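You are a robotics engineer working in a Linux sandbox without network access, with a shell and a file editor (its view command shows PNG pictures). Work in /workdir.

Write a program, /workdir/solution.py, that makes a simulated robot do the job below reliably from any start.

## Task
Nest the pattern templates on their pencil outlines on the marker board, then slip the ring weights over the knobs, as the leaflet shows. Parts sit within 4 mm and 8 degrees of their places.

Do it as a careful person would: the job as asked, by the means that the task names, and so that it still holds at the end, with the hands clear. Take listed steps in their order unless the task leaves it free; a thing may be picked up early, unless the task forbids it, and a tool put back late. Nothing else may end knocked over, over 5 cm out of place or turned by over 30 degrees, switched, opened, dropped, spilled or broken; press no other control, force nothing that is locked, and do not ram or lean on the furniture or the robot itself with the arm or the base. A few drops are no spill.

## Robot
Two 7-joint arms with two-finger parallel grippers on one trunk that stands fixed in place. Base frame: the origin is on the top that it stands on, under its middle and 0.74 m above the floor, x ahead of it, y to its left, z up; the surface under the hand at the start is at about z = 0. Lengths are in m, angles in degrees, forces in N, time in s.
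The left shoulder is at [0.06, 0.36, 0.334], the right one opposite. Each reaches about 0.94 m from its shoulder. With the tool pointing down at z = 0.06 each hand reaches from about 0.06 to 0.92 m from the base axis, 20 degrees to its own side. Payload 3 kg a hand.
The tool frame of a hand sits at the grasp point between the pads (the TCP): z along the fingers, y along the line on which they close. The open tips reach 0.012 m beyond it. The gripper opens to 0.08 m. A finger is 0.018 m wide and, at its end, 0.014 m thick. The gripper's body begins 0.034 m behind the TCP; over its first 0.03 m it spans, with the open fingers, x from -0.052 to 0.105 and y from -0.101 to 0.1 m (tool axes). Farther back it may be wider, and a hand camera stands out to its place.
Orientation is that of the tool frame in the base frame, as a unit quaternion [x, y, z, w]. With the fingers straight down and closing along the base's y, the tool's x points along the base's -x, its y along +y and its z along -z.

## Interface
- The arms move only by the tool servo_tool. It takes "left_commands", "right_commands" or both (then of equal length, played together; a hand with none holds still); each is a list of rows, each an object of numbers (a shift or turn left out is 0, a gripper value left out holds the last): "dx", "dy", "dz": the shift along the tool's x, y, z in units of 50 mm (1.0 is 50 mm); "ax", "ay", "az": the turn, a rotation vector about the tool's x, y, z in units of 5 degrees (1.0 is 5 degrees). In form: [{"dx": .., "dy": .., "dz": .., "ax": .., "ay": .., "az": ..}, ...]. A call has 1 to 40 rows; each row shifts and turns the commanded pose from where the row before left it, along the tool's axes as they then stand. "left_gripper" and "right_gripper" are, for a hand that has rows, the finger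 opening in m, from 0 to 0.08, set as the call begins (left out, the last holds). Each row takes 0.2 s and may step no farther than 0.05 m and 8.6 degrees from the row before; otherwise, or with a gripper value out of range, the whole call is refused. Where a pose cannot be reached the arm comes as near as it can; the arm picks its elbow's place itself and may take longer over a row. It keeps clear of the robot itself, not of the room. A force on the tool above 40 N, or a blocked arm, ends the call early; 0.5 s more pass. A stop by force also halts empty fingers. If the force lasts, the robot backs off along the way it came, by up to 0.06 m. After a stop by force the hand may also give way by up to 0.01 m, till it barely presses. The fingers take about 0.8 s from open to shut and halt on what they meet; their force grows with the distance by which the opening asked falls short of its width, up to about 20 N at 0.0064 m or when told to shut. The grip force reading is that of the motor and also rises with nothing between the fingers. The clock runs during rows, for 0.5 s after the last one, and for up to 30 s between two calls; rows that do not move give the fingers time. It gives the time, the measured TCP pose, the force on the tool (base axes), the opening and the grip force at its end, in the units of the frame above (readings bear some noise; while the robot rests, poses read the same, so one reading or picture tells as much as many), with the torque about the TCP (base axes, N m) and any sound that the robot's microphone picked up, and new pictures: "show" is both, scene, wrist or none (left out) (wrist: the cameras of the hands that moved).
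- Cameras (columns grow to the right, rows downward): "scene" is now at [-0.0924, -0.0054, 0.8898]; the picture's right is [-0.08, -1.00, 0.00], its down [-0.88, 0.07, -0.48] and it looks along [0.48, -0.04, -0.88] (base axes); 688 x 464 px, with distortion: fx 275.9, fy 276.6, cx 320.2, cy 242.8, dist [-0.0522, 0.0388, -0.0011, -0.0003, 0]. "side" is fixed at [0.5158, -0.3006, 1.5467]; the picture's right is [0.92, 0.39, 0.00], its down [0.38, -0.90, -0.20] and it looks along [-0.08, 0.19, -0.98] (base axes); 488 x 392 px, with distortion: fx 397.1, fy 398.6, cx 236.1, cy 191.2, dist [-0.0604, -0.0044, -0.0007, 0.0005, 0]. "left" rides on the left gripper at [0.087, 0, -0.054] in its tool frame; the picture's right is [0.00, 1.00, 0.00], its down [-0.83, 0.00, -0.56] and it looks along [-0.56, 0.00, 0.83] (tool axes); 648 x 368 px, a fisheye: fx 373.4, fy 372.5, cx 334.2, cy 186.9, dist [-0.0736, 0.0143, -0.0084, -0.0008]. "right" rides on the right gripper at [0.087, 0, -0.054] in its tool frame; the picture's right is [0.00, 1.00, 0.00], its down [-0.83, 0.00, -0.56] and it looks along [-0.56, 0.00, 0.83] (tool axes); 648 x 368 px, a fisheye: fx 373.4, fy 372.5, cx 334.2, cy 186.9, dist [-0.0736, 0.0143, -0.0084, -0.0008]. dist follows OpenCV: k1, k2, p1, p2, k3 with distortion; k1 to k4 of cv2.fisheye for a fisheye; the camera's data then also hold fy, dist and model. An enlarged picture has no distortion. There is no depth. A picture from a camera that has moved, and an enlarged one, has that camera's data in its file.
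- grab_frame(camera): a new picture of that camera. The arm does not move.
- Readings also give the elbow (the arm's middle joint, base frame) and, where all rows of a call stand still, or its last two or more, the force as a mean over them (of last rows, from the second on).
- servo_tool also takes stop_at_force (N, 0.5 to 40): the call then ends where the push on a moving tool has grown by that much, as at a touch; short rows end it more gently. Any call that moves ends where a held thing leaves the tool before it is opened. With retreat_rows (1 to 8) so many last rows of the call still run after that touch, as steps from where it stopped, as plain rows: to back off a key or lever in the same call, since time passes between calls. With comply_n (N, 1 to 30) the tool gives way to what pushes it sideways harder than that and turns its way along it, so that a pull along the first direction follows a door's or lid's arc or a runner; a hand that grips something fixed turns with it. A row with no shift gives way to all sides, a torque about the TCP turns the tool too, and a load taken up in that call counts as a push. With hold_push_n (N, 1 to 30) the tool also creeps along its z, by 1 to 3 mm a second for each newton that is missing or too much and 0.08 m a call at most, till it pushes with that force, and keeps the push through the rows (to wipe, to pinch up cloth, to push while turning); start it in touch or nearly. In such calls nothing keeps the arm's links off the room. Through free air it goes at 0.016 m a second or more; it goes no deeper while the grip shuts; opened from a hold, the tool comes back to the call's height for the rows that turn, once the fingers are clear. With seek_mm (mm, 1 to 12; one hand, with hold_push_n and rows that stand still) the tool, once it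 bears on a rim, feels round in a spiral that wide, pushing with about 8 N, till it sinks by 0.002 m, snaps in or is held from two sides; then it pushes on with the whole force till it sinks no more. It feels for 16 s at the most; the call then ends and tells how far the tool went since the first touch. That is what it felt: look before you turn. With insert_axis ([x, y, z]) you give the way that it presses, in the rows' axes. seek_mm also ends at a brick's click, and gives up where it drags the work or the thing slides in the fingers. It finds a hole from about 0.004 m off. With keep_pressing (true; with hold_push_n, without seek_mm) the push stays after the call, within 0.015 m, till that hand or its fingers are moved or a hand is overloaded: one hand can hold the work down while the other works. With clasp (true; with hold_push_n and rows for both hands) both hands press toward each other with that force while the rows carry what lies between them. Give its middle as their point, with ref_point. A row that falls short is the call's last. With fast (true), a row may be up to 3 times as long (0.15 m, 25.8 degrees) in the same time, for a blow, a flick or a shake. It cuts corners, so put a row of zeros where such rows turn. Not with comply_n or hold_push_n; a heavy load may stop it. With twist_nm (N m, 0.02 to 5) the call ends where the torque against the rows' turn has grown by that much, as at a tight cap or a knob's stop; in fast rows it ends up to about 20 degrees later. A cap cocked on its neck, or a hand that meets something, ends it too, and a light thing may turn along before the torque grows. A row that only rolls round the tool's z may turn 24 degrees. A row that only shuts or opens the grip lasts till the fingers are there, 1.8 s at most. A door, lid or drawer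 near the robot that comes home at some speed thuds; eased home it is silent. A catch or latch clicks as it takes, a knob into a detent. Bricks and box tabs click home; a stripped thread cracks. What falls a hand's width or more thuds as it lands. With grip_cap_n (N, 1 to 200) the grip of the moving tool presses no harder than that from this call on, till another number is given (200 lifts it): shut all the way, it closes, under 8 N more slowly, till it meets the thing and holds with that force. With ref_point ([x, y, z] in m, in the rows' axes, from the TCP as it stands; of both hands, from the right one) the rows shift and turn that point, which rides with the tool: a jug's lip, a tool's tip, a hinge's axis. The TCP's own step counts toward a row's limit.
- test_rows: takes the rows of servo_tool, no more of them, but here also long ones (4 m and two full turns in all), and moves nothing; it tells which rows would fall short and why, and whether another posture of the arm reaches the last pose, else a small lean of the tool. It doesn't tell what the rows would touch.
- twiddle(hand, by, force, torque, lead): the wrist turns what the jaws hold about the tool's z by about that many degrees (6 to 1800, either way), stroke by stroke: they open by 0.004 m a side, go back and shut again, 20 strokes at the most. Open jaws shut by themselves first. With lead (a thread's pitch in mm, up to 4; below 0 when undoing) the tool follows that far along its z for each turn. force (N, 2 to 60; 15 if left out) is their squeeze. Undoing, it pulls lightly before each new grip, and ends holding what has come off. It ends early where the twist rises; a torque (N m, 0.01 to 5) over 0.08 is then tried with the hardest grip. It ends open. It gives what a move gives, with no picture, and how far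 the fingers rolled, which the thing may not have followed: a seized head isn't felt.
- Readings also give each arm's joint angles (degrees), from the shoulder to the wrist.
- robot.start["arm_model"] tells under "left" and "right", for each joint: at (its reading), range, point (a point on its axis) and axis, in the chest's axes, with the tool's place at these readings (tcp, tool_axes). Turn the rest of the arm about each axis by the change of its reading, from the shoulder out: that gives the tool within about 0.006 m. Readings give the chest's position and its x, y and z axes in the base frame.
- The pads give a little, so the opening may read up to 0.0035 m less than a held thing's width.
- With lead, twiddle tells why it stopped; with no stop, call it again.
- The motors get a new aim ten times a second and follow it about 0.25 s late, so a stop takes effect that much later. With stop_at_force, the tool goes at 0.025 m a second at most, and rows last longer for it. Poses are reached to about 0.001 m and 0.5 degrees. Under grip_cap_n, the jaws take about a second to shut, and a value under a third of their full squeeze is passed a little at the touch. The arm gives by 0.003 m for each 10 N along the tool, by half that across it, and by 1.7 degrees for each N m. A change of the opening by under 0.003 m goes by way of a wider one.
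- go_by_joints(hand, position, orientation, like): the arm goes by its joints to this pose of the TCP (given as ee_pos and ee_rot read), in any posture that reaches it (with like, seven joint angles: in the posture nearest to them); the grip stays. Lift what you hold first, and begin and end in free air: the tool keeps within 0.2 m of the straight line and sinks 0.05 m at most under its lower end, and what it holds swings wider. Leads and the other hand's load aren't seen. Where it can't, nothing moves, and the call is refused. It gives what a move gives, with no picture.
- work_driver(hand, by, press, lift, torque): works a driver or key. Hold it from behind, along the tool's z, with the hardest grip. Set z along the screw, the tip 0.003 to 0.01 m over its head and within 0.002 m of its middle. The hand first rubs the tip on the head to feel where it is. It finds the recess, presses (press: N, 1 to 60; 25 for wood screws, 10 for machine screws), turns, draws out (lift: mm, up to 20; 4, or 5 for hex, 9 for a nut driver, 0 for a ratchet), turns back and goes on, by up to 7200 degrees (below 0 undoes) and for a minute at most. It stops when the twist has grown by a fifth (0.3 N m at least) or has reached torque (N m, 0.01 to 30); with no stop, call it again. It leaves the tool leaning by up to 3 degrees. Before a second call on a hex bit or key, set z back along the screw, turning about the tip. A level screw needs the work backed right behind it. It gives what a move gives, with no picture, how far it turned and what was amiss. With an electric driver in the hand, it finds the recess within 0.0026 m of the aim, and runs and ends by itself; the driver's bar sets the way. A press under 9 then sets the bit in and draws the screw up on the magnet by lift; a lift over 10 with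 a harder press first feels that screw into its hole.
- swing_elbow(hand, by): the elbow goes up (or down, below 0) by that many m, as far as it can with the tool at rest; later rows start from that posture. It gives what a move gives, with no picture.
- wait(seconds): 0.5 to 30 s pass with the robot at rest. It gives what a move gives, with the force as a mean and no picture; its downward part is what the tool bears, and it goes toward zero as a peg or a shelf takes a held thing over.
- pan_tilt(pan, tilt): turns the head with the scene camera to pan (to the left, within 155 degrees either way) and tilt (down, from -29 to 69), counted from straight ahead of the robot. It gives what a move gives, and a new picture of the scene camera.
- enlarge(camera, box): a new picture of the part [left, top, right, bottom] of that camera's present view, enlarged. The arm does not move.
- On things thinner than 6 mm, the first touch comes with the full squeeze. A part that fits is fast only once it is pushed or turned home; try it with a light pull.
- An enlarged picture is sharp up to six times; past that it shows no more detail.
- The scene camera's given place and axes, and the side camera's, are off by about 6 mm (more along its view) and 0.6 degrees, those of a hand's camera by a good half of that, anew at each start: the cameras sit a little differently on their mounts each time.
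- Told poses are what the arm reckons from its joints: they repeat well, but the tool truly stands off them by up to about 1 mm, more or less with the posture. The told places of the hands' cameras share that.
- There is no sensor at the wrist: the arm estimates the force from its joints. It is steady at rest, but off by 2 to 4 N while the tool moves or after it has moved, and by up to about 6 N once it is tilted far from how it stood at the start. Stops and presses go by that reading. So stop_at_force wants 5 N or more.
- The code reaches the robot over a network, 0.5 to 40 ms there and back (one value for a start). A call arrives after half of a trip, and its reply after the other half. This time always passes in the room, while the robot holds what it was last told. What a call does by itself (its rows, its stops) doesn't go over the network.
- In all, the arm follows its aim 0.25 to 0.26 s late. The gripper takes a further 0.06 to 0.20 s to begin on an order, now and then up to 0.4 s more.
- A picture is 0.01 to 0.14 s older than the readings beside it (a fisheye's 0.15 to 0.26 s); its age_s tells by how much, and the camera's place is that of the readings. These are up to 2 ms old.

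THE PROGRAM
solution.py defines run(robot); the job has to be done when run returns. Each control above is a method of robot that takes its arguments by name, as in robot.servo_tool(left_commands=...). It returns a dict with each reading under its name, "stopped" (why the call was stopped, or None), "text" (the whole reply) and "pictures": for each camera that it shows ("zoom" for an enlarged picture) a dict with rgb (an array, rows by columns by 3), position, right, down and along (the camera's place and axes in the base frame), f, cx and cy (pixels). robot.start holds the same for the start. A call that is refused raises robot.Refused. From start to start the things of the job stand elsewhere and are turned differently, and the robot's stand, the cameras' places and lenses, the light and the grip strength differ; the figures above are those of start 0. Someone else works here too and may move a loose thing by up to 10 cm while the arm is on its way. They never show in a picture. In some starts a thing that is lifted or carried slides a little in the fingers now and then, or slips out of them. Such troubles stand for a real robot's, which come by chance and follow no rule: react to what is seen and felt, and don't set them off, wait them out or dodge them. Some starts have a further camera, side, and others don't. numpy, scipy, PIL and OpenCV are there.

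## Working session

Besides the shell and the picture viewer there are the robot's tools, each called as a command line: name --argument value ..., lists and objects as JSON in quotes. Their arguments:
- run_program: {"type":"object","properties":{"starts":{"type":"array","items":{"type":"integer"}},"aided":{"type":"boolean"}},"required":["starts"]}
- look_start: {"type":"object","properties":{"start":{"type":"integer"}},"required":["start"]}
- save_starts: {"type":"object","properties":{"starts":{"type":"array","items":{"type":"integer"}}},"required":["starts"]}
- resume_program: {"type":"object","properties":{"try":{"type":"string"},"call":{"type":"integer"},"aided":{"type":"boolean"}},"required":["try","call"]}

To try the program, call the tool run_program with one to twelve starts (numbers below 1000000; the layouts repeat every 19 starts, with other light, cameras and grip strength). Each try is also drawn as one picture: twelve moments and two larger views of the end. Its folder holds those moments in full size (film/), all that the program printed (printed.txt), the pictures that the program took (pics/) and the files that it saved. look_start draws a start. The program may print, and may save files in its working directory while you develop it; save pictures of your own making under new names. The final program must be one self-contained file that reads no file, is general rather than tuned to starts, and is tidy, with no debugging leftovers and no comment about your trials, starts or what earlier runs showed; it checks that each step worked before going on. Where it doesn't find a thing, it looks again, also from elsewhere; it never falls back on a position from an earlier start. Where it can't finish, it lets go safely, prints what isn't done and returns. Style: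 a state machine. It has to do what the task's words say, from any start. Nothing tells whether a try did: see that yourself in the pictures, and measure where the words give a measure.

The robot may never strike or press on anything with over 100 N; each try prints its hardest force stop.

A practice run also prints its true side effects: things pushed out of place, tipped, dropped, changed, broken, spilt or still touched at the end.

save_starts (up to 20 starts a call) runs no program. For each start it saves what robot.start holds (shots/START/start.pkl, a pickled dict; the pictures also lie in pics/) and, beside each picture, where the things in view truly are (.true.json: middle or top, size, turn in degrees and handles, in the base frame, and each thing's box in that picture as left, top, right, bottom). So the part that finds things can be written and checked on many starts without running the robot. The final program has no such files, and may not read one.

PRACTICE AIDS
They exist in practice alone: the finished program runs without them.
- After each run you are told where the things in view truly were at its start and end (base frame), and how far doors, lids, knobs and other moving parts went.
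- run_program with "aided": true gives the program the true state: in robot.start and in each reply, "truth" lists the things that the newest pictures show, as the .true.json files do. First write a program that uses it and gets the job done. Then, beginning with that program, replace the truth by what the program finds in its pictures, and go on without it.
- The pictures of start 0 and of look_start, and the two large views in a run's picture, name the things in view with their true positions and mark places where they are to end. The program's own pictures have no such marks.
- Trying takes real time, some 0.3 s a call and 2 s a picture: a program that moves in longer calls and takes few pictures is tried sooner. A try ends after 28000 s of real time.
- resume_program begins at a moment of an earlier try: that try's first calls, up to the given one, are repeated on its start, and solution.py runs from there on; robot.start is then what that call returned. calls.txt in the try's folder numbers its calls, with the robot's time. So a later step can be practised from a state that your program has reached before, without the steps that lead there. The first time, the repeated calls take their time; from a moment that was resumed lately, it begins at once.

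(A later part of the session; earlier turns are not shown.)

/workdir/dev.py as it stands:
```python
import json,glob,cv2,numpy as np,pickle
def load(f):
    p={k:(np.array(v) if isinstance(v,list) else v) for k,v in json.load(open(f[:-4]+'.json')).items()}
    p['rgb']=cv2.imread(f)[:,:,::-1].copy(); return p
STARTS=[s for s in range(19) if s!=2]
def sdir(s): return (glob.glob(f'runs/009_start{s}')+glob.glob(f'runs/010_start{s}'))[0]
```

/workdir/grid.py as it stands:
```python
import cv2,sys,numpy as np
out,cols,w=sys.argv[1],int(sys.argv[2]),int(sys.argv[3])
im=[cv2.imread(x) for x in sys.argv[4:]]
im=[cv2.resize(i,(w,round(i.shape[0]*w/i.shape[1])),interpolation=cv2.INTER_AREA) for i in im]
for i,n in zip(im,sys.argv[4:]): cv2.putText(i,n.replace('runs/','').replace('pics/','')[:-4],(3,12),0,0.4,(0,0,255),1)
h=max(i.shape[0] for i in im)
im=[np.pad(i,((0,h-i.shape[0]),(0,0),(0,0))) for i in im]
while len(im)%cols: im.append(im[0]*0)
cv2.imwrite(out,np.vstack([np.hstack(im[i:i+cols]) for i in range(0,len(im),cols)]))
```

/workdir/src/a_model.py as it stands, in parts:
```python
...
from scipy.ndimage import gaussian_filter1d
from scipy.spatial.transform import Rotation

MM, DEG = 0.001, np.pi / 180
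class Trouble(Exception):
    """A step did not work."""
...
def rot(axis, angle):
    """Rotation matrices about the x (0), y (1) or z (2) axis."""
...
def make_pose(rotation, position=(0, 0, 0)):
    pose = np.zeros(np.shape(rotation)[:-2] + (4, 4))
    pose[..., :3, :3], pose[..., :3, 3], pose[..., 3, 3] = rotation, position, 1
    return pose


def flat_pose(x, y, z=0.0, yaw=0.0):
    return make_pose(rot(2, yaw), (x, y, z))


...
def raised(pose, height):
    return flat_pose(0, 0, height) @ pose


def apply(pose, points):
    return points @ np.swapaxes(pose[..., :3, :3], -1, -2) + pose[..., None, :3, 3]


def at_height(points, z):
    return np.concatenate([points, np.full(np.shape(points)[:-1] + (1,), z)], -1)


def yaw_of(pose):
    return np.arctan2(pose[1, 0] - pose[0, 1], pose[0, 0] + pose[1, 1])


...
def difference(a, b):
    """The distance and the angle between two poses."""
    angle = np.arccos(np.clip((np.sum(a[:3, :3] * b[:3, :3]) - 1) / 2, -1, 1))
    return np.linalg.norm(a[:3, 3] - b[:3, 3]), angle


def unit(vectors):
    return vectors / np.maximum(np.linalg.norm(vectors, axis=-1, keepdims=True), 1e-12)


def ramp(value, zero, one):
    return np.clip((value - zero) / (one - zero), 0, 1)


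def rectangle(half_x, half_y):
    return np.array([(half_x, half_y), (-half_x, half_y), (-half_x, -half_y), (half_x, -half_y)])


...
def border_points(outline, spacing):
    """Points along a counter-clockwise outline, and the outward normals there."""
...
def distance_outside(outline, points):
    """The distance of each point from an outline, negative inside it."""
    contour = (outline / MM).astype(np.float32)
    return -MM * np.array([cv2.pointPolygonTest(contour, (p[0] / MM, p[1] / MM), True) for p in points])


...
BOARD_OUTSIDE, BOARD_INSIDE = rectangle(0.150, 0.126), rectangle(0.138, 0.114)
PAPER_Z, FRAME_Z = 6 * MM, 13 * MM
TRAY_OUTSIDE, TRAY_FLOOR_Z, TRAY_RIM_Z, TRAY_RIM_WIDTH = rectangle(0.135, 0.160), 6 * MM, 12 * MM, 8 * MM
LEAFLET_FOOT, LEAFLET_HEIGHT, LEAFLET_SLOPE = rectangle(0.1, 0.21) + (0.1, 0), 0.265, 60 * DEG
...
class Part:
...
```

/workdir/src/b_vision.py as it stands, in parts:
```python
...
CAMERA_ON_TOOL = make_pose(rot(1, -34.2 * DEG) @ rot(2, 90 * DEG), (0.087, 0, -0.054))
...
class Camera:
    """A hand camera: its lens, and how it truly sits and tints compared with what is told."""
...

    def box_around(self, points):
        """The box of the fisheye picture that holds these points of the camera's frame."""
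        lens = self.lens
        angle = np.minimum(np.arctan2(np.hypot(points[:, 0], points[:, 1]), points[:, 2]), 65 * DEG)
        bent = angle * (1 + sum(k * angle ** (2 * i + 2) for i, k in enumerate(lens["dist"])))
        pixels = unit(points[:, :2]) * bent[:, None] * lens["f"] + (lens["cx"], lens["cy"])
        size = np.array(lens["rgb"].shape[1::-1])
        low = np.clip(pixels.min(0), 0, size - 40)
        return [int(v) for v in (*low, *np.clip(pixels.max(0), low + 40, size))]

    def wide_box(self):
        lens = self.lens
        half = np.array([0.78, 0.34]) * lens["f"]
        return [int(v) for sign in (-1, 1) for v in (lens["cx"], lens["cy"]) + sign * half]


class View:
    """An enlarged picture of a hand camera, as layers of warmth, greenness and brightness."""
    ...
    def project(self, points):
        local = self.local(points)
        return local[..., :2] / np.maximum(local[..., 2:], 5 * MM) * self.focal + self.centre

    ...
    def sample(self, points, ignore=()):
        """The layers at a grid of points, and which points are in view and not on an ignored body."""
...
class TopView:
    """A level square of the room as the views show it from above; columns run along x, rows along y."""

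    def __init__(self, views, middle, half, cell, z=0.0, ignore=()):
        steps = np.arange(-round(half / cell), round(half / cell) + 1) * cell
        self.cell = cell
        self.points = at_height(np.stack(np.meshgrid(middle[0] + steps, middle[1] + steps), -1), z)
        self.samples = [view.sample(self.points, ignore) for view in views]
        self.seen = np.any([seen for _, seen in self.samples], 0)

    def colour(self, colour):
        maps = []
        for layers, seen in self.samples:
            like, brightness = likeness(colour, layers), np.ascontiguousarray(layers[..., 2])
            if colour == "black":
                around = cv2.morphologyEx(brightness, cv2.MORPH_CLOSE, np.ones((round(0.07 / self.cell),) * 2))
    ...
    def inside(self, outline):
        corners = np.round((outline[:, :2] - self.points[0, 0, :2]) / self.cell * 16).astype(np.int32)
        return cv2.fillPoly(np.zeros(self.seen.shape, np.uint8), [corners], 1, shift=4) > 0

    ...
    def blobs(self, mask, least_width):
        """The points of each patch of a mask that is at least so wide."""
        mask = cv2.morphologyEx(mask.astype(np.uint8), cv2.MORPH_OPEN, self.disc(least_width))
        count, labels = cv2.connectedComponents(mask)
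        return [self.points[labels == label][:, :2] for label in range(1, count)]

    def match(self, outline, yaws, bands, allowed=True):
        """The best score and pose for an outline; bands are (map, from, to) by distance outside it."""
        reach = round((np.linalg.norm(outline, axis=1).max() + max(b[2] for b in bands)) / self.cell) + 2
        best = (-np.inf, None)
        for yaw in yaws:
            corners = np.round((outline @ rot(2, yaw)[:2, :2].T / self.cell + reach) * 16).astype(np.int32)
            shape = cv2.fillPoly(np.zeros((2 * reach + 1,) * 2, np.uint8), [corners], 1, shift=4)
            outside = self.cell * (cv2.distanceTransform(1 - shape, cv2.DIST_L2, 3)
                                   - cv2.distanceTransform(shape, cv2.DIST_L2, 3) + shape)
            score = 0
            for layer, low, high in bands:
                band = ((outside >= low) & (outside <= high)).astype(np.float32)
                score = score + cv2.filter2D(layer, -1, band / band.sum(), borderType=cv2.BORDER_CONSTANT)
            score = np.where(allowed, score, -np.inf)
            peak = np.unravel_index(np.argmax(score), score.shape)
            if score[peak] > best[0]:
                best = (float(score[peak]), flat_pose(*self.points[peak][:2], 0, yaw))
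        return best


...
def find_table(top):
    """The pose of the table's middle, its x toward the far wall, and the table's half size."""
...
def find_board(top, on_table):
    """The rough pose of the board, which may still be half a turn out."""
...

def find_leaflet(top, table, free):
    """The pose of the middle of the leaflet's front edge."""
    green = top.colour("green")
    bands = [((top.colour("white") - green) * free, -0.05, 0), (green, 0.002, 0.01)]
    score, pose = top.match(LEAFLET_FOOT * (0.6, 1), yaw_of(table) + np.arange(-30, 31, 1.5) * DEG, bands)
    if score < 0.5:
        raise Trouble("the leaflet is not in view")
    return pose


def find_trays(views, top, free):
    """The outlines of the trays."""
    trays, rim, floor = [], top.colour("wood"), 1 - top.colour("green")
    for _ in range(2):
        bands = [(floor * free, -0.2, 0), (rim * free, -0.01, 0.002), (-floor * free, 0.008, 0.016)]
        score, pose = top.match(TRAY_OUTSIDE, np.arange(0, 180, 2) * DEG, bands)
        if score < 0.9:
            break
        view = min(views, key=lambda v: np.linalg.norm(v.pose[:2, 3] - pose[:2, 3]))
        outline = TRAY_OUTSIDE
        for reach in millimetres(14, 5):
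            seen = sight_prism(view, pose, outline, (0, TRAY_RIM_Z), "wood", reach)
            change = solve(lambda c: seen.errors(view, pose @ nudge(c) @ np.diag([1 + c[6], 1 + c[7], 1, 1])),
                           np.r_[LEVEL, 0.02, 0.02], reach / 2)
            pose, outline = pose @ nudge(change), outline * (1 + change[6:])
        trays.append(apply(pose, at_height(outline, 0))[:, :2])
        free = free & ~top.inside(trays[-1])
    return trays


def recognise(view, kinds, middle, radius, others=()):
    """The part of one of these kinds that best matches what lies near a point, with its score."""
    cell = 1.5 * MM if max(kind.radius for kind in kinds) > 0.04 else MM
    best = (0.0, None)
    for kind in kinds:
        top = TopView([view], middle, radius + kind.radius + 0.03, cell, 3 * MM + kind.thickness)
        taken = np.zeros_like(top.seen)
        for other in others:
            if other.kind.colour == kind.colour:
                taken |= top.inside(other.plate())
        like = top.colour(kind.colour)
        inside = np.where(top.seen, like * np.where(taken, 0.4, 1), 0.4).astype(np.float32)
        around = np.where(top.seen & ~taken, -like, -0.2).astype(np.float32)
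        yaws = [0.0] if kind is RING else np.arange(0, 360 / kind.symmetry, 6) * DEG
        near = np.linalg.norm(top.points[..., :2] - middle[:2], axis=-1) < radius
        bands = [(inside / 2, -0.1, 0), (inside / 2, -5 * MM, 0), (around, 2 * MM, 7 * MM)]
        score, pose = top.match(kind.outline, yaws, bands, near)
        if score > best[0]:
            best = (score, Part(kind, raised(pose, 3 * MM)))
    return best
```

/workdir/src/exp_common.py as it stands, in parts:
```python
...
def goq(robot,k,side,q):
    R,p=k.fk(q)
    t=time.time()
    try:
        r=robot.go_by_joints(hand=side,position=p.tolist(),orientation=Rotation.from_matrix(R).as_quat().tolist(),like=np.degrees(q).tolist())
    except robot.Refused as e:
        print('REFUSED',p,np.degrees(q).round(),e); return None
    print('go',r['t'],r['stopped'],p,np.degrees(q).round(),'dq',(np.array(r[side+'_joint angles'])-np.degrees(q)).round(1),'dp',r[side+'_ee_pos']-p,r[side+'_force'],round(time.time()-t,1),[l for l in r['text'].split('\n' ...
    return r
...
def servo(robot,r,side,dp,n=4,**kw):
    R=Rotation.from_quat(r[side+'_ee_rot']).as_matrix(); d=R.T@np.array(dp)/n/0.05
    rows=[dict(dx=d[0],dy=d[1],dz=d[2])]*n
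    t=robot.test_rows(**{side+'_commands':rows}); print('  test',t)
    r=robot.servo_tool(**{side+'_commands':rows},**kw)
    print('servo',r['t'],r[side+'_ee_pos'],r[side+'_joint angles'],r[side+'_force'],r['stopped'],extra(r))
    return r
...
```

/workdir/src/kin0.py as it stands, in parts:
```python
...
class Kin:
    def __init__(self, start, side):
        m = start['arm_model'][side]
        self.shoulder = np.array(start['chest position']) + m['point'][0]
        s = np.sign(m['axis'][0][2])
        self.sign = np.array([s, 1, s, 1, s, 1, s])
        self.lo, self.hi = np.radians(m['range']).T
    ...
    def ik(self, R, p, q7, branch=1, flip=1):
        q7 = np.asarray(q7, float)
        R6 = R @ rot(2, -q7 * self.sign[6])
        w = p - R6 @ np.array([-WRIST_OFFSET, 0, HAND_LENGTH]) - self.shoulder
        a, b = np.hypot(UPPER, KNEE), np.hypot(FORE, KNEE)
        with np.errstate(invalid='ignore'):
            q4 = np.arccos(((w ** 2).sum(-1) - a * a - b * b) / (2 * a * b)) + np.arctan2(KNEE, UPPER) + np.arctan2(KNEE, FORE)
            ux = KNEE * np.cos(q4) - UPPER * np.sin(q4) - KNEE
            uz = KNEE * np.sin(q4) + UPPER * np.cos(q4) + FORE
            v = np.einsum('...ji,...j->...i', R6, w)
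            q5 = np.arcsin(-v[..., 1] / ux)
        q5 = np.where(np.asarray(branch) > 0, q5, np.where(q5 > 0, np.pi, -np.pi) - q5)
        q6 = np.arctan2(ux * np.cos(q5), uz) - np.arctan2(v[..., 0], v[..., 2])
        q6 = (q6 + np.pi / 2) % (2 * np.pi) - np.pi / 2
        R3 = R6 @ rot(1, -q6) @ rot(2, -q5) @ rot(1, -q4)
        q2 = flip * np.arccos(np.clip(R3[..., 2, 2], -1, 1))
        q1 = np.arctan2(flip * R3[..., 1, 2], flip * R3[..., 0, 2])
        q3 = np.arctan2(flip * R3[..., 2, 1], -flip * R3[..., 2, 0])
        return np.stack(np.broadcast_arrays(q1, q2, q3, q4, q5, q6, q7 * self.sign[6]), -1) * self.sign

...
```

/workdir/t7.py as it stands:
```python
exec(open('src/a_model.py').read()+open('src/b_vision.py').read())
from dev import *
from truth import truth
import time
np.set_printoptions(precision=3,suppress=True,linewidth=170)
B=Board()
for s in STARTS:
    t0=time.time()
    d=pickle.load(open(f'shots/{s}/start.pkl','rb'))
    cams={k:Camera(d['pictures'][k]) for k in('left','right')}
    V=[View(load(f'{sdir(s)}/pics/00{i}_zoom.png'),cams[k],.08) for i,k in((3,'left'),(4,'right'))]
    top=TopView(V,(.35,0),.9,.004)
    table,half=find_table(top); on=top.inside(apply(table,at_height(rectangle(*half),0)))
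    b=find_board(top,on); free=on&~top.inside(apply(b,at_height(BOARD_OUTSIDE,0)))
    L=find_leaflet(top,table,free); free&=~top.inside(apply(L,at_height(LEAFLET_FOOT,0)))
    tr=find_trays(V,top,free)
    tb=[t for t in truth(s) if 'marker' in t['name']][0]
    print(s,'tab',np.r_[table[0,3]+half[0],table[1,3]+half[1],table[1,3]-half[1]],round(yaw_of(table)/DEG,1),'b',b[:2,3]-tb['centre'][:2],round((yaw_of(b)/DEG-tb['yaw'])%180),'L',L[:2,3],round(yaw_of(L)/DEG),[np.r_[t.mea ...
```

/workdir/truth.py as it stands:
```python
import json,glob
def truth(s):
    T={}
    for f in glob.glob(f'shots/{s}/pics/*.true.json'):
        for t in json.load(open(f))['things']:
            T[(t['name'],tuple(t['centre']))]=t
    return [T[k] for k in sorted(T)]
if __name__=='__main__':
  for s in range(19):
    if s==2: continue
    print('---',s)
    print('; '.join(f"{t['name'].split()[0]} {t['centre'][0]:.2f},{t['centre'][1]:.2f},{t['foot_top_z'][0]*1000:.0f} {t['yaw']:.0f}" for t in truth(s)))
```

```bash
cd /workdir && cat > src/c_motion.py <<'E'
# ------------------------------------------------------------------------------ the arms, the room

UPPER_ARM, FOREARM, ELBOW_OFFSET = 0.316, 0.384, 0.0825
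WRIST_TO_TOOL = np.array([-0.088, 0, 0.207])
JOINT_OFFSETS = {3: (ELBOW_OFFSET, 0, UPPER_ARM), 4: (-ELBOW_OFFSET, 0, FOREARM), 6: WRIST_TO_TOOL}
COLUMN_RADIUS, WIDE_OPEN = 0.102, 0.08
GRIP_GAP, TRAVEL_GAP = 2 * MM, 9 * MM


def spheres_along(*rods):
    """Spheres, as rows of x, y, z and radius, that fill rods given by their two ends and radius."""
    return np.vstack([np.linspace((*a, r), (*b, r), 1 + int(np.ceil(np.linalg.norm(np.subtract(a, b)) / r)))
                      for a, b, r in rods])


def carried(poses, spheres):
    centres = apply(poses, spheres[:, :3])
    return np.concatenate([centres, np.broadcast_to(spheres[:, 3:], centres.shape[:-1] + (1,))], -1)


LINKS = {
    1: spheres_along(((0, 0.04, 0.07), (0, 0, 0.17), 0.06)),
    2: spheres_along(((0, 0, 0.216), (0, 0, 0.256), 0.06), ((0.0825, 0.02, 0.316), (0.0825, 0.06, 0.316), 0.06)),
    3: spheres_along(((0, -0.02, 0), (0, -0.06, 0), 0.06), ((-0.0825, 0, 0.06), (-0.0825, 0, 0.1), 0.062)),
    4: spheres_along(((0, 0, -0.22), (0, 0.04, -0.185), 0.06), ((0, 0.08, -0.13), (0, 0.095, -0.06), 0.042),
                     ((0, 0.055, 0), (0, 0.075, 0), 0.062)),
    5: spheres_along(((0, 0, 0), (-0.04, 0, 0), 0.052), ((-0.08, 0, 0.01), (-0.08, 0, -0.035), 0.055)),
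}
HAND_BODY = spheres_along(
    *(((x, -0.092, -0.048), (x, 0.092, -0.048), 0.013) for x in (-0.008, 0.008)),
    ((0, -0.078, -0.072), (0, 0.078, -0.072), 0.028), ((0, -0.075, -0.095), (0, 0.075, -0.095), 0.032),
    ((0, -0.07, -0.13), (0, 0.07, -0.13), 0.037), ((0, 0, -0.13), (0, 0, -0.16), 0.048),
    *(((-0.043, y, -0.061), (-0.043, y, -0.08), 0.013) for y in (-0.007, 0.007)),
    ((0.03, 0, -0.1), (0.08, 0, -0.078), 0.013), ((0.094, -0.002, -0.072), (0.094, 0.002, -0.072), 0.021))


def hand_spheres(width):
    rods = [rod for x, s in product((-0.0055, 0.0055), (-1, 1)) for rod in (
        ((x, s * (width / 2 + 0.004), 0.006), (x, s * (width / 2 + 0.011), 0.006), 0.004),
        ((x, s * (width / 2 + 0.009), -0.002), (x, s * (width / 2 + 0.021), -0.028), 0.006))]
    return np.vstack([HAND_BODY, spheres_along(*rods)])


def part_spheres(kind):
    """Spheres that fill a part's plate."""
    border = border_points(kind.outline[::1 + len(kind.outline) // 20], 9 * MM)[0]
    points = np.vstack([border, 0.7 * border[::2], 0.35 * border[::3]])
    return at_height(at_height(points, 2 * MM), 2 * MM)


def outside_both(a, b):
    """The distance from a body that is the overlap of two, from the distances along their normals."""
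    return np.hypot(np.maximum(a, 0), np.maximum(b, 0)) + np.minimum(np.maximum(a, b), 0)


class Room:
    """What the arms keep clear of. The table stands in a corner, with a side table to its right."""
    CELL, CORNER, SHAPE = 1.5 * MM, np.array([-0.25, -1.0]), (1334, 800)

    def __init__(self, table, half_size, leaflet, trays):
        self.table, self.half_size, self.leaflet, self.trays = table, half_size, leaflet, trays
        self.layers = {}

    def table_outline(self):
        return apply(self.table, at_height(rectangle(*self.half_size), 0))[:, :2]

    def leaflet_corners(self):
        ridge = [(LEAFLET_HEIGHT / np.tan(LEAFLET_SLOPE), y, LEAFLET_HEIGHT) for y in LEAFLET_FOOT[1:3, 1]]
        return apply(self.leaflet, np.vstack([at_height(LEAFLET_FOOT, 0), ridge]))

    def floor(self, board, point):
        """The height of the surface under a point."""
        outlines = self.trays + [apply(board, at_height(BOARD_OUTSIDE, 0))[:, :2]]
        return TRAY_FLOOR_Z * any(distance_outside(outline, [point])[0] < 0 for outline in outlines)

    def furnish(self, board, parts):
        """Map, for each height, the distance to the things on the table that are so high."""
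        frame = [apply(board, at_height(outline, 0)) for outline in (BOARD_OUTSIDE, BOARD_INSIDE)]
        shapes = [(frame, FRAME_Z), (frame[:1], PAPER_Z)]
        for tray in self.trays:
            inner = tray + unit(tray.mean(0) - tray) * TRAY_RIM_WIDTH * np.sqrt(2)
            shapes += [([tray, inner], TRAY_RIM_Z), ([tray], TRAY_FLOOR_Z)]
        for part in parts:
            plate, handle = part.plate(), part.handle()
            hull = cv2.convexHull(handle[:, :2].astype(np.float32))[:, 0]
            shapes += [([plate], plate[:, 2].mean()), ([hull], handle[:, 2].max())]
        masks = {}
        for outlines, height in shapes:
            mask = masks.setdefault(round(height, 3), np.ones(self.SHAPE, np.uint8))
            corners = [np.round((o[:, :2] - self.CORNER) / self.CELL * 16).astype(np.int32) for o in outlines]
            cv2.fillPoly(mask, corners, 0, shift=4)
        self.layers = {z: self.CELL * cv2.distanceTransform(mask, cv2.DIST_L2, 5) for z, mask in masks.items()}

    def fixtures_gap(self, points):
        """The distance from the walls, the side table's things, the leaflet and the camera post."""
        x, y, z = np.moveaxis(apply(np.linalg.inv(self.table), points), -1, 0)
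        gaps = [self.half_size[0] - x, self.half_size[1] - y, outside_both(y + self.half_size[1] + 0.04, z - 0.15)]
        x, y, z = np.moveaxis(apply(np.linalg.inv(self.leaflet), points), -1, 0)
        face = np.maximum(z * np.cos(LEAFLET_SLOPE) - x * np.sin(LEAFLET_SLOPE), z - LEAFLET_HEIGHT)
        gaps.append(outside_both(face, np.abs(y) - LEAFLET_FOOT[0, 1]))
        x, y, z = np.moveaxis(points, -1, 0)
        clamp = np.minimum(outside_both(np.abs(x) - 0.08, np.abs(y) - 0.026), np.hypot(x, y) - 0.048)
        gaps += [outside_both(clamp, z - 0.112), np.hypot(np.maximum(x, 0), y) - 0.025]
        return np.min(gaps, 0) - 4 * MM

    def gap(self, spheres, headroom):
        """How far each set of spheres stays from all things but those it passes over by the headroom."""
        points, radii = spheres[..., :3], spheres[..., 3]
        gaps = self.fixtures_gap(points)
        low = points[..., 2] - radii < max(self.layers, default=0) + headroom
        z, lowest = points[low, 2], (points[..., 2] - radii)[low]
        column, row = np.clip(np.round((points[low, :2] - self.CORNER) / self.CELL).astype(int),
                              0, np.array(self.SHAPE[::-1]) - 1).T
        nearest = np.where(lowest < headroom, np.minimum(gaps[low], z), gaps[low])
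        for height, distances in self.layers.items():
            distance = np.hypot(distances[row, column], np.maximum(z - height, 0))
            nearest = np.where(lowest < height + headroom, np.minimum(nearest, distance), nearest)
        gaps[low] = nearest
        return (gaps - radii).min(-1)


class Arm:
    """One arm: its kinematics, its last readings and its simple moves."""

    def __init__(self, robot, side):
        model = robot.start["arm_model"][side]
        self.robot, self.side = robot, side
        self.shoulder = np.array(robot.start["chest position"]) + model["point"][0]
        self.mirror = np.sign(model["axis"][0][2])
        self.signs = np.where(np.arange(7) % 2, 1, self.mirror)
        self.lowest, self.highest = np.radians(model["range"]).T
        self.camera = Camera(robot.start["pictures"][side])
        self.other = None
        self.load = np.zeros((0, 4))
        self.note(robot.start)

    def frames(self, postures):
        frames, frame = [], make_pose(np.eye(3), self.shoulder)
        for joint, angles in enumerate((postures * self.signs).T):
            frame = frame @ make_pose(rot(2 - joint % 2, angles), JOINT_OFFSETS.get(joint, (0, 0, 0)))
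            frames.append(frame)
        return frames

    def solve(self, tools, rolls, flipped):
        """The joint angles for tool poses, given the last joint and the wrist's side; NaN if there are none."""
        wrist = tools[..., :3, :3] @ rot(2, -rolls * self.mirror)
        reach = tools[..., :3, 3] - wrist @ WRIST_TO_TOOL - self.shoulder
        upper, fore = np.hypot(UPPER_ARM, ELBOW_OFFSET), np.hypot(FOREARM, ELBOW_OFFSET)
        with np.errstate(invalid="ignore", divide="ignore"):
            elbow = (np.arccos((np.sum(reach ** 2, -1) - upper ** 2 - fore ** 2) / (2 * upper * fore))
                     + np.arctan2(ELBOW_OFFSET, UPPER_ARM) + np.arctan2(ELBOW_OFFSET, FOREARM))
            across = ELBOW_OFFSET * (np.cos(elbow) - 1) - UPPER_ARM * np.sin(elbow)
            along = ELBOW_OFFSET * np.sin(elbow) + UPPER_ARM * np.cos(elbow) + FOREARM
            x, y, z = np.moveaxis(np.einsum("...ji,...j->...i", wrist, reach), -1, 0)
            twist = np.arcsin(-y / across)
            twist = np.where(flipped, np.copysign(np.pi, twist) - twist, twist)
            bend = (np.arctan2(across * np.cos(twist), along) - np.arctan2(x, z) + np.pi / 2) % (2 * np.pi) - np.pi / 2
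            ball = wrist @ rot(1, -bend) @ rot(2, -twist) @ rot(1, -elbow)
            way = np.copysign(1, -ball[..., 2, 0])
            angles = (np.arctan2(way * ball[..., 1, 2], way * ball[..., 0, 2]), way * np.arccos(ball[..., 2, 2]),
                      np.arctan2(way * ball[..., 2, 1], -way * ball[..., 2, 0]), elbow, twist, bend, rolls * self.mirror)
        return np.stack(np.broadcast_arrays(*angles), -1) * self.signs

    def strain(self, postures):
        """How awkward postures are; infinite at the limits of the joints."""
        spare = np.minimum(postures - self.lowest, self.highest - postures)
        strain = np.sum(ramp(spare, 25 * DEG, 3 * DEG) ** 2, -1) + np.abs(postures[..., [2, 4]]) @ (0.7, 0.5)
        return np.where((spare > 3 * DEG).all(-1), strain, np.inf)

    def bodies(self, postures):
        """The spheres of the links, and the poses of the tool."""
        frames = self.frames(postures)
        links = [carried(frames[joint], spheres * (1, self.mirror, 1, 1)) for joint, spheres in LINKS.items()]
        return np.concatenate(links, -2), frames[-1]

    def gap(self, room, spheres, headroom, own_column=True):
        """How far each set of spheres stays from the room, the columns and the other arm."""
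        gaps = [room.gap(spheres, headroom)]
        for arm in [self.other, self][:1 + own_column]:
            off_axis = np.linalg.norm(spheres[..., :2] - arm.shoulder[:2], axis=-1)
            radius = COLUMN_RADIUS + 0.04 * (arm is not self) * (spheres[..., 2] > 0.2)
            gaps.append((outside_both(off_axis - radius, spheres[..., 2] - 0.5) - spheres[..., 3]).min(-1))
        links, tool = self.other.bodies(self.other.posture)
        rough_hand = carried(tool, spheres_along(((0.01, -0.03, -0.06), (0.01, 0.03, -0.06), 0.105)))
        other, large = np.vstack([links, rough_hand]), spheres[:, ::4] if own_column else spheres
        apart = cdist(large[..., :3].reshape(-1, 3), other[:, :3]) - other[:, 3]
        gaps.append((apart.min(1).reshape(large.shape[:2]) - large[..., 3]).min(-1) - 0.025)
        return np.min(gaps, 0)

    def travel_gap(self, room, postures):
        links, tools = self.bodies(postures)
        hand = carried(tools, np.vstack([hand_spheres(self.width), self.load]))
        return np.minimum(self.gap(room, hand, TRAVEL_GAP), self.gap(room, links, TRAVEL_GAP, False))

    def best_postures(self, room, tools, width, lift=0.0):
        """For each tool pose, the cost of coming down to it by the lift, and the posture to begin in."""
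        costs, postures = np.full(len(tools), np.inf), np.zeros((len(tools), 7))
        gaps = np.min([self.gap(room, carried(raised(tools, height), hand_spheres(width)), GRIP_GAP)
                       for height in {0.0, lift}], 0)
        toward = np.einsum("nji,nj->ni", tools[:, :3, :3], self.shoulder - tools[:, :3, 3])
        rolls = np.arange(0, 360, 7.5) * DEG - self.mirror * np.arctan2(toward[:, 1], toward[:, 0])[:, None]
        rolls = (rolls - self.lowest[6]) % (2 * np.pi) + self.lowest[6]
        index, roll, flipped = np.nonzero(np.broadcast_to(gaps[:, None, None] > GRIP_GAP, rolls.shape + (2,)))
        down, up = (self.solve(raised(tools[index], height), rolls[index, roll], flipped) for height in (0.0, lift))
        strain = np.maximum(self.strain(down), self.strain(up))
        keep = (strain < 6) & (np.abs(up - down)[:, 3:].max(1) < 30 * DEG)
        if keep.any():
            index, down, up = index[keep], down[keep], up[keep]
            link_gaps = np.min([self.gap(room, self.bodies(q)[0], GRIP_GAP, False) for q in (down, up)], 0)
            cost = strain[keep] + 2 * ramp(gaps[index], 0.02, GRIP_GAP) ** 2 + 3 * ramp(link_gaps, 0.05, 0.01) ** 2
            cost[link_gaps < 0.01] = np.inf
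            worst_first = np.argsort(-cost)
            costs[index[worst_first]], postures[index[worst_first]] = cost[worst_first], up[worst_first]
        return costs, postures

    def path(self, room, goal, random):
        """Postures to go through on the way to a posture, each in free reach of the one before."""
        ends = np.array([self.posture, goal])
        end_gaps, end_tools = self.travel_gap(room, ends), self.frames(ends)[-1]

        def free(a, b):
            postures = np.linspace(a, b, 2 + int(np.abs(b - a) @ (0.7, 0.7, 0.5, 0.5, 0.3, 0.3, 0.15) / 0.012))
            tools = self.frames(postures)[-1]
            from_ends = np.linalg.norm(tools[:, None, :3, 3] - end_tools[:, :3, 3], axis=-1)
            needed = np.minimum((end_gaps - MM + 0.1 * from_ends).min(1), TRAVEL_GAP)
            level = not len(self.load) or (tools[:, 2, :3] @ end_tools[:, 2, :3].T).max(1).min() > np.cos(20 * DEG)
            swerve = np.linalg.norm(tools[:, :3, 3] - np.linspace(*tools[[0, -1], :3, 3], len(tools)), axis=1)
            return level and swerve.max() < 0.1 and (self.travel_gap(room, postures) > needed).all()

        if free(*ends):
            return [goal]
        count = 160
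        shares = random.random((count, 1))
        turns = Rotation.from_matrix(end_tools[:, :3, :3])
        vias = make_pose(rot(2, random.uniform(-np.pi, np.pi, count)) @ turns.as_matrix()[np.arange(count) % 2],
                         end_tools[0, :3, 3] * shares + end_tools[1, :3, 3] * (1 - shares))
        vias[:, :3, 3] += np.c_[random.normal(0, 0.09, (count, 2)), random.exponential(0.04, count)]
        costs, postures = self.best_postures(room, vias, self.width)
        jolted = np.repeat(ends, 20, 0) + random.normal(0, 9 * DEG, (40, 7))
        nodes = np.vstack([postures[np.isfinite(costs)], jolted[np.isfinite(self.strain(jolted))], ends])
        nodes = np.vstack([ends, nodes[self.travel_gap(room, nodes) > TRAVEL_GAP]])
        heights = self.frames(nodes)[-1][:, 2, 3]
        effort = cdist(nodes, nodes, w=(1, 1, 0.6, 1, 0.5, 0.5, 0.3)) + 0.15 + 2 * (heights + heights[:, None])
        cleared = set()
        for _ in range(500):
            route, before = [1], dijkstra(effort, indices=0, return_predecessors=True)[1]
            while route[0] > 0:
                route.insert(0, before[route[0]])
            if route[0] < 0:
                break
            for a, b in zip(route, route[1:]):
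                if (a, b) not in cleared and not free(nodes[a], nodes[b]):
                    effort[a, b] = effort[b, a] = np.inf
                    break
                cleared.add((a, b))
            else:
                return nodes[route[1:]]
        raise Trouble(f"no free way for the {self.side} arm")

    def note(self, reply):
        self.posture = np.radians(reply[self.side + "_joint angles"])
        self.tool = make_pose(Rotation.from_quat(reply[self.side + "_ee_rot"]).as_matrix(), reply[self.side + "_ee_pos"])
        self.width = reply[self.side + "_gripper_width"]
        if reply["stopped"]:
            raise Trouble(f"the {self.side} arm was stopped: {reply['stopped']}")

    def check_arrival(self, goal):
        distance, angle = difference(self.tool, goal)
        if distance > 5 * MM or angle > 3 * DEG:
            raise Trouble(f"the {self.side} arm fell short of its aim")

    def go(self, posture):
        goal = self.frames(posture)[-1]
        self.note(self.robot.go_by_joints(
            hand=self.side, position=goal[:3, 3].tolist(), like=np.degrees(posture).tolist(),
            orientation=Rotation.from_matrix(goal[:3, :3]).as_quat().tolist()))
        self.check_arrival(goal)

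    def servo(self, *legs, **options):
        """Move in straight lines through poses, each given with the longest step toward it."""
        rows, pose = [], self.tool
        for goal, step in legs:
            distance, angle = difference(pose, goal)
            count = int(np.clip(np.ceil(max(distance, 0.15 * angle) / step), 1, 40 // len(legs)))
            turn = Rotation.from_matrix(pose[:3, :3].T @ goal[:3, :3]).as_rotvec() / count
            for done in range(count):
                shift = (goal - pose)[:3, 3] @ pose[:3, :3] @ Rotation.from_rotvec(turn * done).as_matrix() / count
                rows.append(dict(zip(("dx", "dy", "dz", "ax", "ay", "az"), np.r_[shift / 0.05, turn / DEG / 5].tolist())))
            pose = goal
        self.note(self.robot.servo_tool(**{self.side + "_commands": rows}, **options))
        self.check_arrival(pose)

    def set_fingers(self, width):
        rows = [{"dx": 0.0}] * 3
        self.note(self.robot.servo_tool(**{self.side + "_commands": rows, self.side + "_gripper": float(width)}))

    def look(self, points=None):
        """Come to rest and take an enlarged picture of these points, or a wide one."""
        self.note(self.robot.wait(seconds=0.5))
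        camera = self.camera
        box = (camera.wide_box() if points is None else
               camera.box_around(apply(np.linalg.inv(self.tool @ CAMERA_ON_TOOL @ camera.mount), points)))
        return View(self.robot.enlarge(camera=self.side, box=box)["pictures"]["zoom"], camera, self.width)
E
python3 - <<'E'
import re
p='/workdir/src/a_model.py'; s=open(p).read()
s=s.replace("from scipy.spatial.transform import Rotation","from scipy.sparse.csgraph import dijkstra\nfrom scipy.spatial.distance import cdist\nfrom scipy.spatial.transform import Rotation")
open(p,'w').write(s)
p='/workdir/src/b_vision.py'; s=open(p).read()
a=s.index("    def box_around"); b=s.index("    def wide_box")
s=s[:a]+'''    def box_around(self, points):
        """A box of the fisheye picture whose square enlargement holds these points of the camera's frame."""
        lens = self.lens
        angle = np.minimum(np.arctan2(np.hypot(points[:, 0], points[:, 1]), points[:, 2]), 55 * DEG)
        bent = angle * (1 + sum(k * angle ** (2 * i + 2) for i, k in enumerate(lens["dist"])))
        pixels = unit(points[:, :2]) * bent[:, None] * lens["f"] + (lens["cx"], lens["cy"])
        size = np.array(lens["rgb"].shape[1::-1])
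        half = np.array([np.clip(np.ptp(pixels, axis=0).max() / 2, 0.12 * lens["f"], 0.8 * lens["f"]), 20])
        half = np.minimum(half, size / 2)
        middle = np.clip((pixels.min(0) + pixels.max(0)) / 2, half, size - half)
        return [int(v) for v in (*(middle - half), *(middle + half))]

'''+s[b:]
s=s.replace('''    """A level square of the room as the views show it from above; columns run along x, rows along y."""

    def __init__(self, views, middle, half, cell, z=0.0, ignore=()):
        steps = np.arange(-round(half / cell), round(half / cell) + 1) * cell
        self.cell = cell
        self.points = at_height(np.stack(np.meshgrid(middle[0] + steps, middle[1] + steps), -1), z)
        self.samples = [view.sample(self.points, ignore) for view in views]''','''    """A square of a plane as the views show it from above; columns run along its x, rows along its y."""

    def __init__(self, views, middle, half, cell, plane=np.eye(4), ignore=()):
        steps = np.arange(-round(half / cell), round(half / cell) + 1) * cell
        self.cell, self.plane = cell, plane
        self.points = np.stack(np.meshgrid(middle[0] + steps, middle[1] + steps), -1)
        self.samples = [view.sample(apply(plane, at_height(self.points, 0)), ignore) for view in views]''')
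s=s.replace("self.points[0, 0, :2])","self.points[0, 0])").replace("self.points[labels == label][:, :2]","self.points[labels == label]").replace("flat_pose(*self.points[peak][:2], 0, yaw))","self.plane @ flat_pose(*self.points[peak], 0, yaw))")
s=s.replace("cell, 3 * MM + kind.thickness)","cell, flat_pose(0, 0, 3 * MM + kind.thickness))").replace("top.points[..., :2] - middle[:2]","top.points - middle[:2]").replace("Part(kind, raised(pose, 3 * MM))","Part(kind, raised(pose, -kind.thickness))")
a=s.index("def find_leaflet"); b=s.index("def find_trays")
s=s[:a]+'''def find_leaflet(views, top, table, free):
    """The pose of the middle of the leaflet's front edge: first by its foot, then by its sloping face."""
    green = top.colour("green")
    bands = [((top.colour("white") - green) * free, -0.05, 0), (green, 0.002, 0.01)]
    score, foot = top.match(LEAFLET_FOOT * (0.6, 1), yaw_of(table) + np.arange(-30, 31, 1) * DEG, bands)
    if score < 0.5:
        raise Trouble("the leaflet is not in view")
    face = TopView(views, (0, 0), 0.34, 2 * MM, foot @ make_pose(rot(1, -LEAFLET_SLOPE)))
    strip = (face.points[0, :, 0] > 0.012) & (face.points[0, :, 0] < 0.04)
    mat = face.colour("green")[:, strip].mean(1)
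    covered = np.convolve(0.5 - mat, np.ones(round(np.ptp(LEAFLET_FOOT[:, 1]) / face.cell) + 1), "same")
    return foot @ flat_pose(0, face.points[covered > covered.max() - 0.5, 0, 1].mean())


'''+s[b:]
open(p,'w').write(s)
p='/workdir/t7.py'; s=open(p).read()
s=s.replace("find_leaflet(top","find_leaflet(V,top")
open(p,'w').write(s)
E
python3 t7.py
```

```text
0 tab [ 0.758  0.624 -0.6  ] 0.0 b [-0.004  0.001] 1 L [0.538 0.006] 0 [[0.368, 0.342, 0.275, 0.32], [0.356, -0.33, 0.267, 0.322]] 7.1
1 tab [ 0.738  0.524 -0.704] 0.0 b [-0.005 -0.006] 0 L [ 0.518 -0.1  ] 1 [[0.364, 0.245, 0.269, 0.314], [0.358, -0.428, 0.27, 0.325]] 6.8
3 tab [ 0.749  0.529 -0.713] -0.2 b [-0.009  0.   ] 1 L [ 0.522 -0.108] 0 [[0.368, 0.247, 0.273, 0.317], [0.359, -0.431, 0.27, 0.326]] 6.6
4 tab [ 0.745  0.525 -0.707] 0.3 b [0.003 0.001] 179 L [ 0.518 -0.072] 0 [[0.369, 0.247, 0.267, 0.311], [0.368, -0.43, 0.269, 0.325]] 8.8
5 tab [ 0.694  0.772 -0.456] 0.0 b [0.003 0.001] 0 L [0.486 0.175] 0 [[0.315, -0.181, 0.268, 0.323], [0.315, 0.491, 0.27, 0.316]] 9.1
6 tab [ 0.746  0.732 -0.508] 0.0 b [ 0.005 -0.002] 1 L [0.518 0.134] -2 [[0.365, -0.237, 0.267, 0.321], [0.365, 0.448, 0.272, 0.317]] 6.9
7 tab [ 0.694  0.776 -0.46 ] -0.0 b [0.001 0.002] 0 L [0.482 0.163] 0 [[0.314, 0.496, 0.27, 0.316], [0.317, -0.185, 0.268, 0.323]] 7.8
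8 tab [ 0.742  0.524 -0.696] 0.0 b [-0.003 -0.005] 179 L [ 0.518 -0.109] 0 [[0.366, 0.245, 0.271, 0.316], [0.36, -0.426, 0.267, 0.322]] 7.7
9 tab [ 0.693  0.768 -0.461] -0.3 b [-0.002 -0.006] 0 L [0.47  0.175] 0 [[0.316, 0.489, 0.268, 0.313], [0.313, -0.185, 0.27, 0.324]] 7.7
10 tab [ 0.746  0.524 -0.7  ] 0.0 b [-0.008 -0.002] 0 L [ 0.518 -0.119] 1 [[0.358, 0.24, 0.272, 0.318], [0.357, -0.428, 0.267, 0.322]] 7.8
11 tab [ 0.694  0.768 -0.46 ] 0.0 b [-0.004 -0.003] 179 L [0.474 0.164] 1 [[0.317, 0.489, 0.266, 0.311], [0.314, -0.183, 0.271, 0.326]] 7.6
12 tab [ 0.738  0.524 -0.708] 0.0 b [-0.008 -0.008] 0 L [ 0.522 -0.078] 0 [[0.362, 0.245, 0.27, 0.315], [0.355, -0.432, 0.269, 0.324]] 8.0
13 tab [ 0.738  0.524 -0.716] 0.0 b [-0.003 -0.005] 179 L [ 0.526 -0.071] 0 [[0.345, 0.248, 0.271, 0.316], [0.357, -0.435, 0.273, 0.329]] 8.3
14 tab [ 0.75   0.528 -0.708] 0.0 b [-0.007 -0.003] 1 L [ 0.534 -0.088] 0 [[0.367, 0.248, 0.273, 0.318], [0.355, -0.43, 0.269, 0.324]] 7.4
15 tab [ 0.742  0.524 -0.704] 0.0 b [-0.004 -0.001] 179 L [ 0.53  -0.081] 0 [[0.352, 0.262, 0.269, 0.314], [0.359, -0.429, 0.27, 0.326]] 7.9
16 tab [ 0.742  0.632 -0.608] 0.0 b [-0.001  0.   ] 0 L [ 0.522 -0.   ] 1 [[0.368, 0.352, 0.269, 0.314], [0.367, -0.332, 0.27, 0.324]] 7.6
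17 tab [ 0.696  0.529 -0.708] -0.3 b [-0.003  0.002] 0 L [ 0.474 -0.097] 1 [[0.315, 0.25, 0.266, 0.311], [0.312, -0.428, 0.27, 0.322]] 6.9
18 tab [ 0.742  0.724 -0.508] 0.0 b [-0.005  0.002] 2 L [0.53  0.106] 0 [[0.365, -0.231, 0.272, 0.327], [0.357, 0.442, 0.271, 0.316]] 7.8
```

```bash
cd /workdir && cat > t8.py <<'E'
exec(open('src/a_model.py').read()+open('src/b_vision.py').read())
from dev import *
import sys
fs=[]
for s in (4,6,10,13):
    d=pickle.load(open(f'shots/{s}/start.pkl','rb'))
    cams={k:Camera(d['pictures'][k]) for k in('left','right')}
    P=[load(f'{sdir(s)}/pics/00{i}_zoom.png') for i in (3,4)]
    V=[View(p,cams[k],.08) for p,k in zip(P,('left','right'))]
    top=TopView(V,(.35,0),.9,.004)
    table,half=find_table(top); on=top.inside(apply(table,at_height(rectangle(*half),0)))
    b=find_board(top,on); free=on&~top.inside(apply(b,at_height(BOARD_OUTSIDE,0)))
    L=find_leaflet(V,top,table,free)
    for i,(p,v) in enumerate(zip(P,V)):
        im=p['rgb'][:,:,::-1].copy()
        q=apply(L@make_pose(rot(1,-LEAFLET_SLOPE)),np.array([(0,-.21,0),(0,.21,0),(.3,.21,0),(.3,-.21,0)]))
        cv2.polylines(im,[v.project(q).round().astype(np.int32)],True,(0,0,255),1)
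        cv2.imwrite(f'/tmp/l{s}_{i}.png',im); fs.append(f'/tmp/l{s}_{i}.png')
import os; os.system('python3 grid.py /tmp/a.png 4 500 '+' '.join(fs))
E
python3 t8.py
```

```text
(no output)
```

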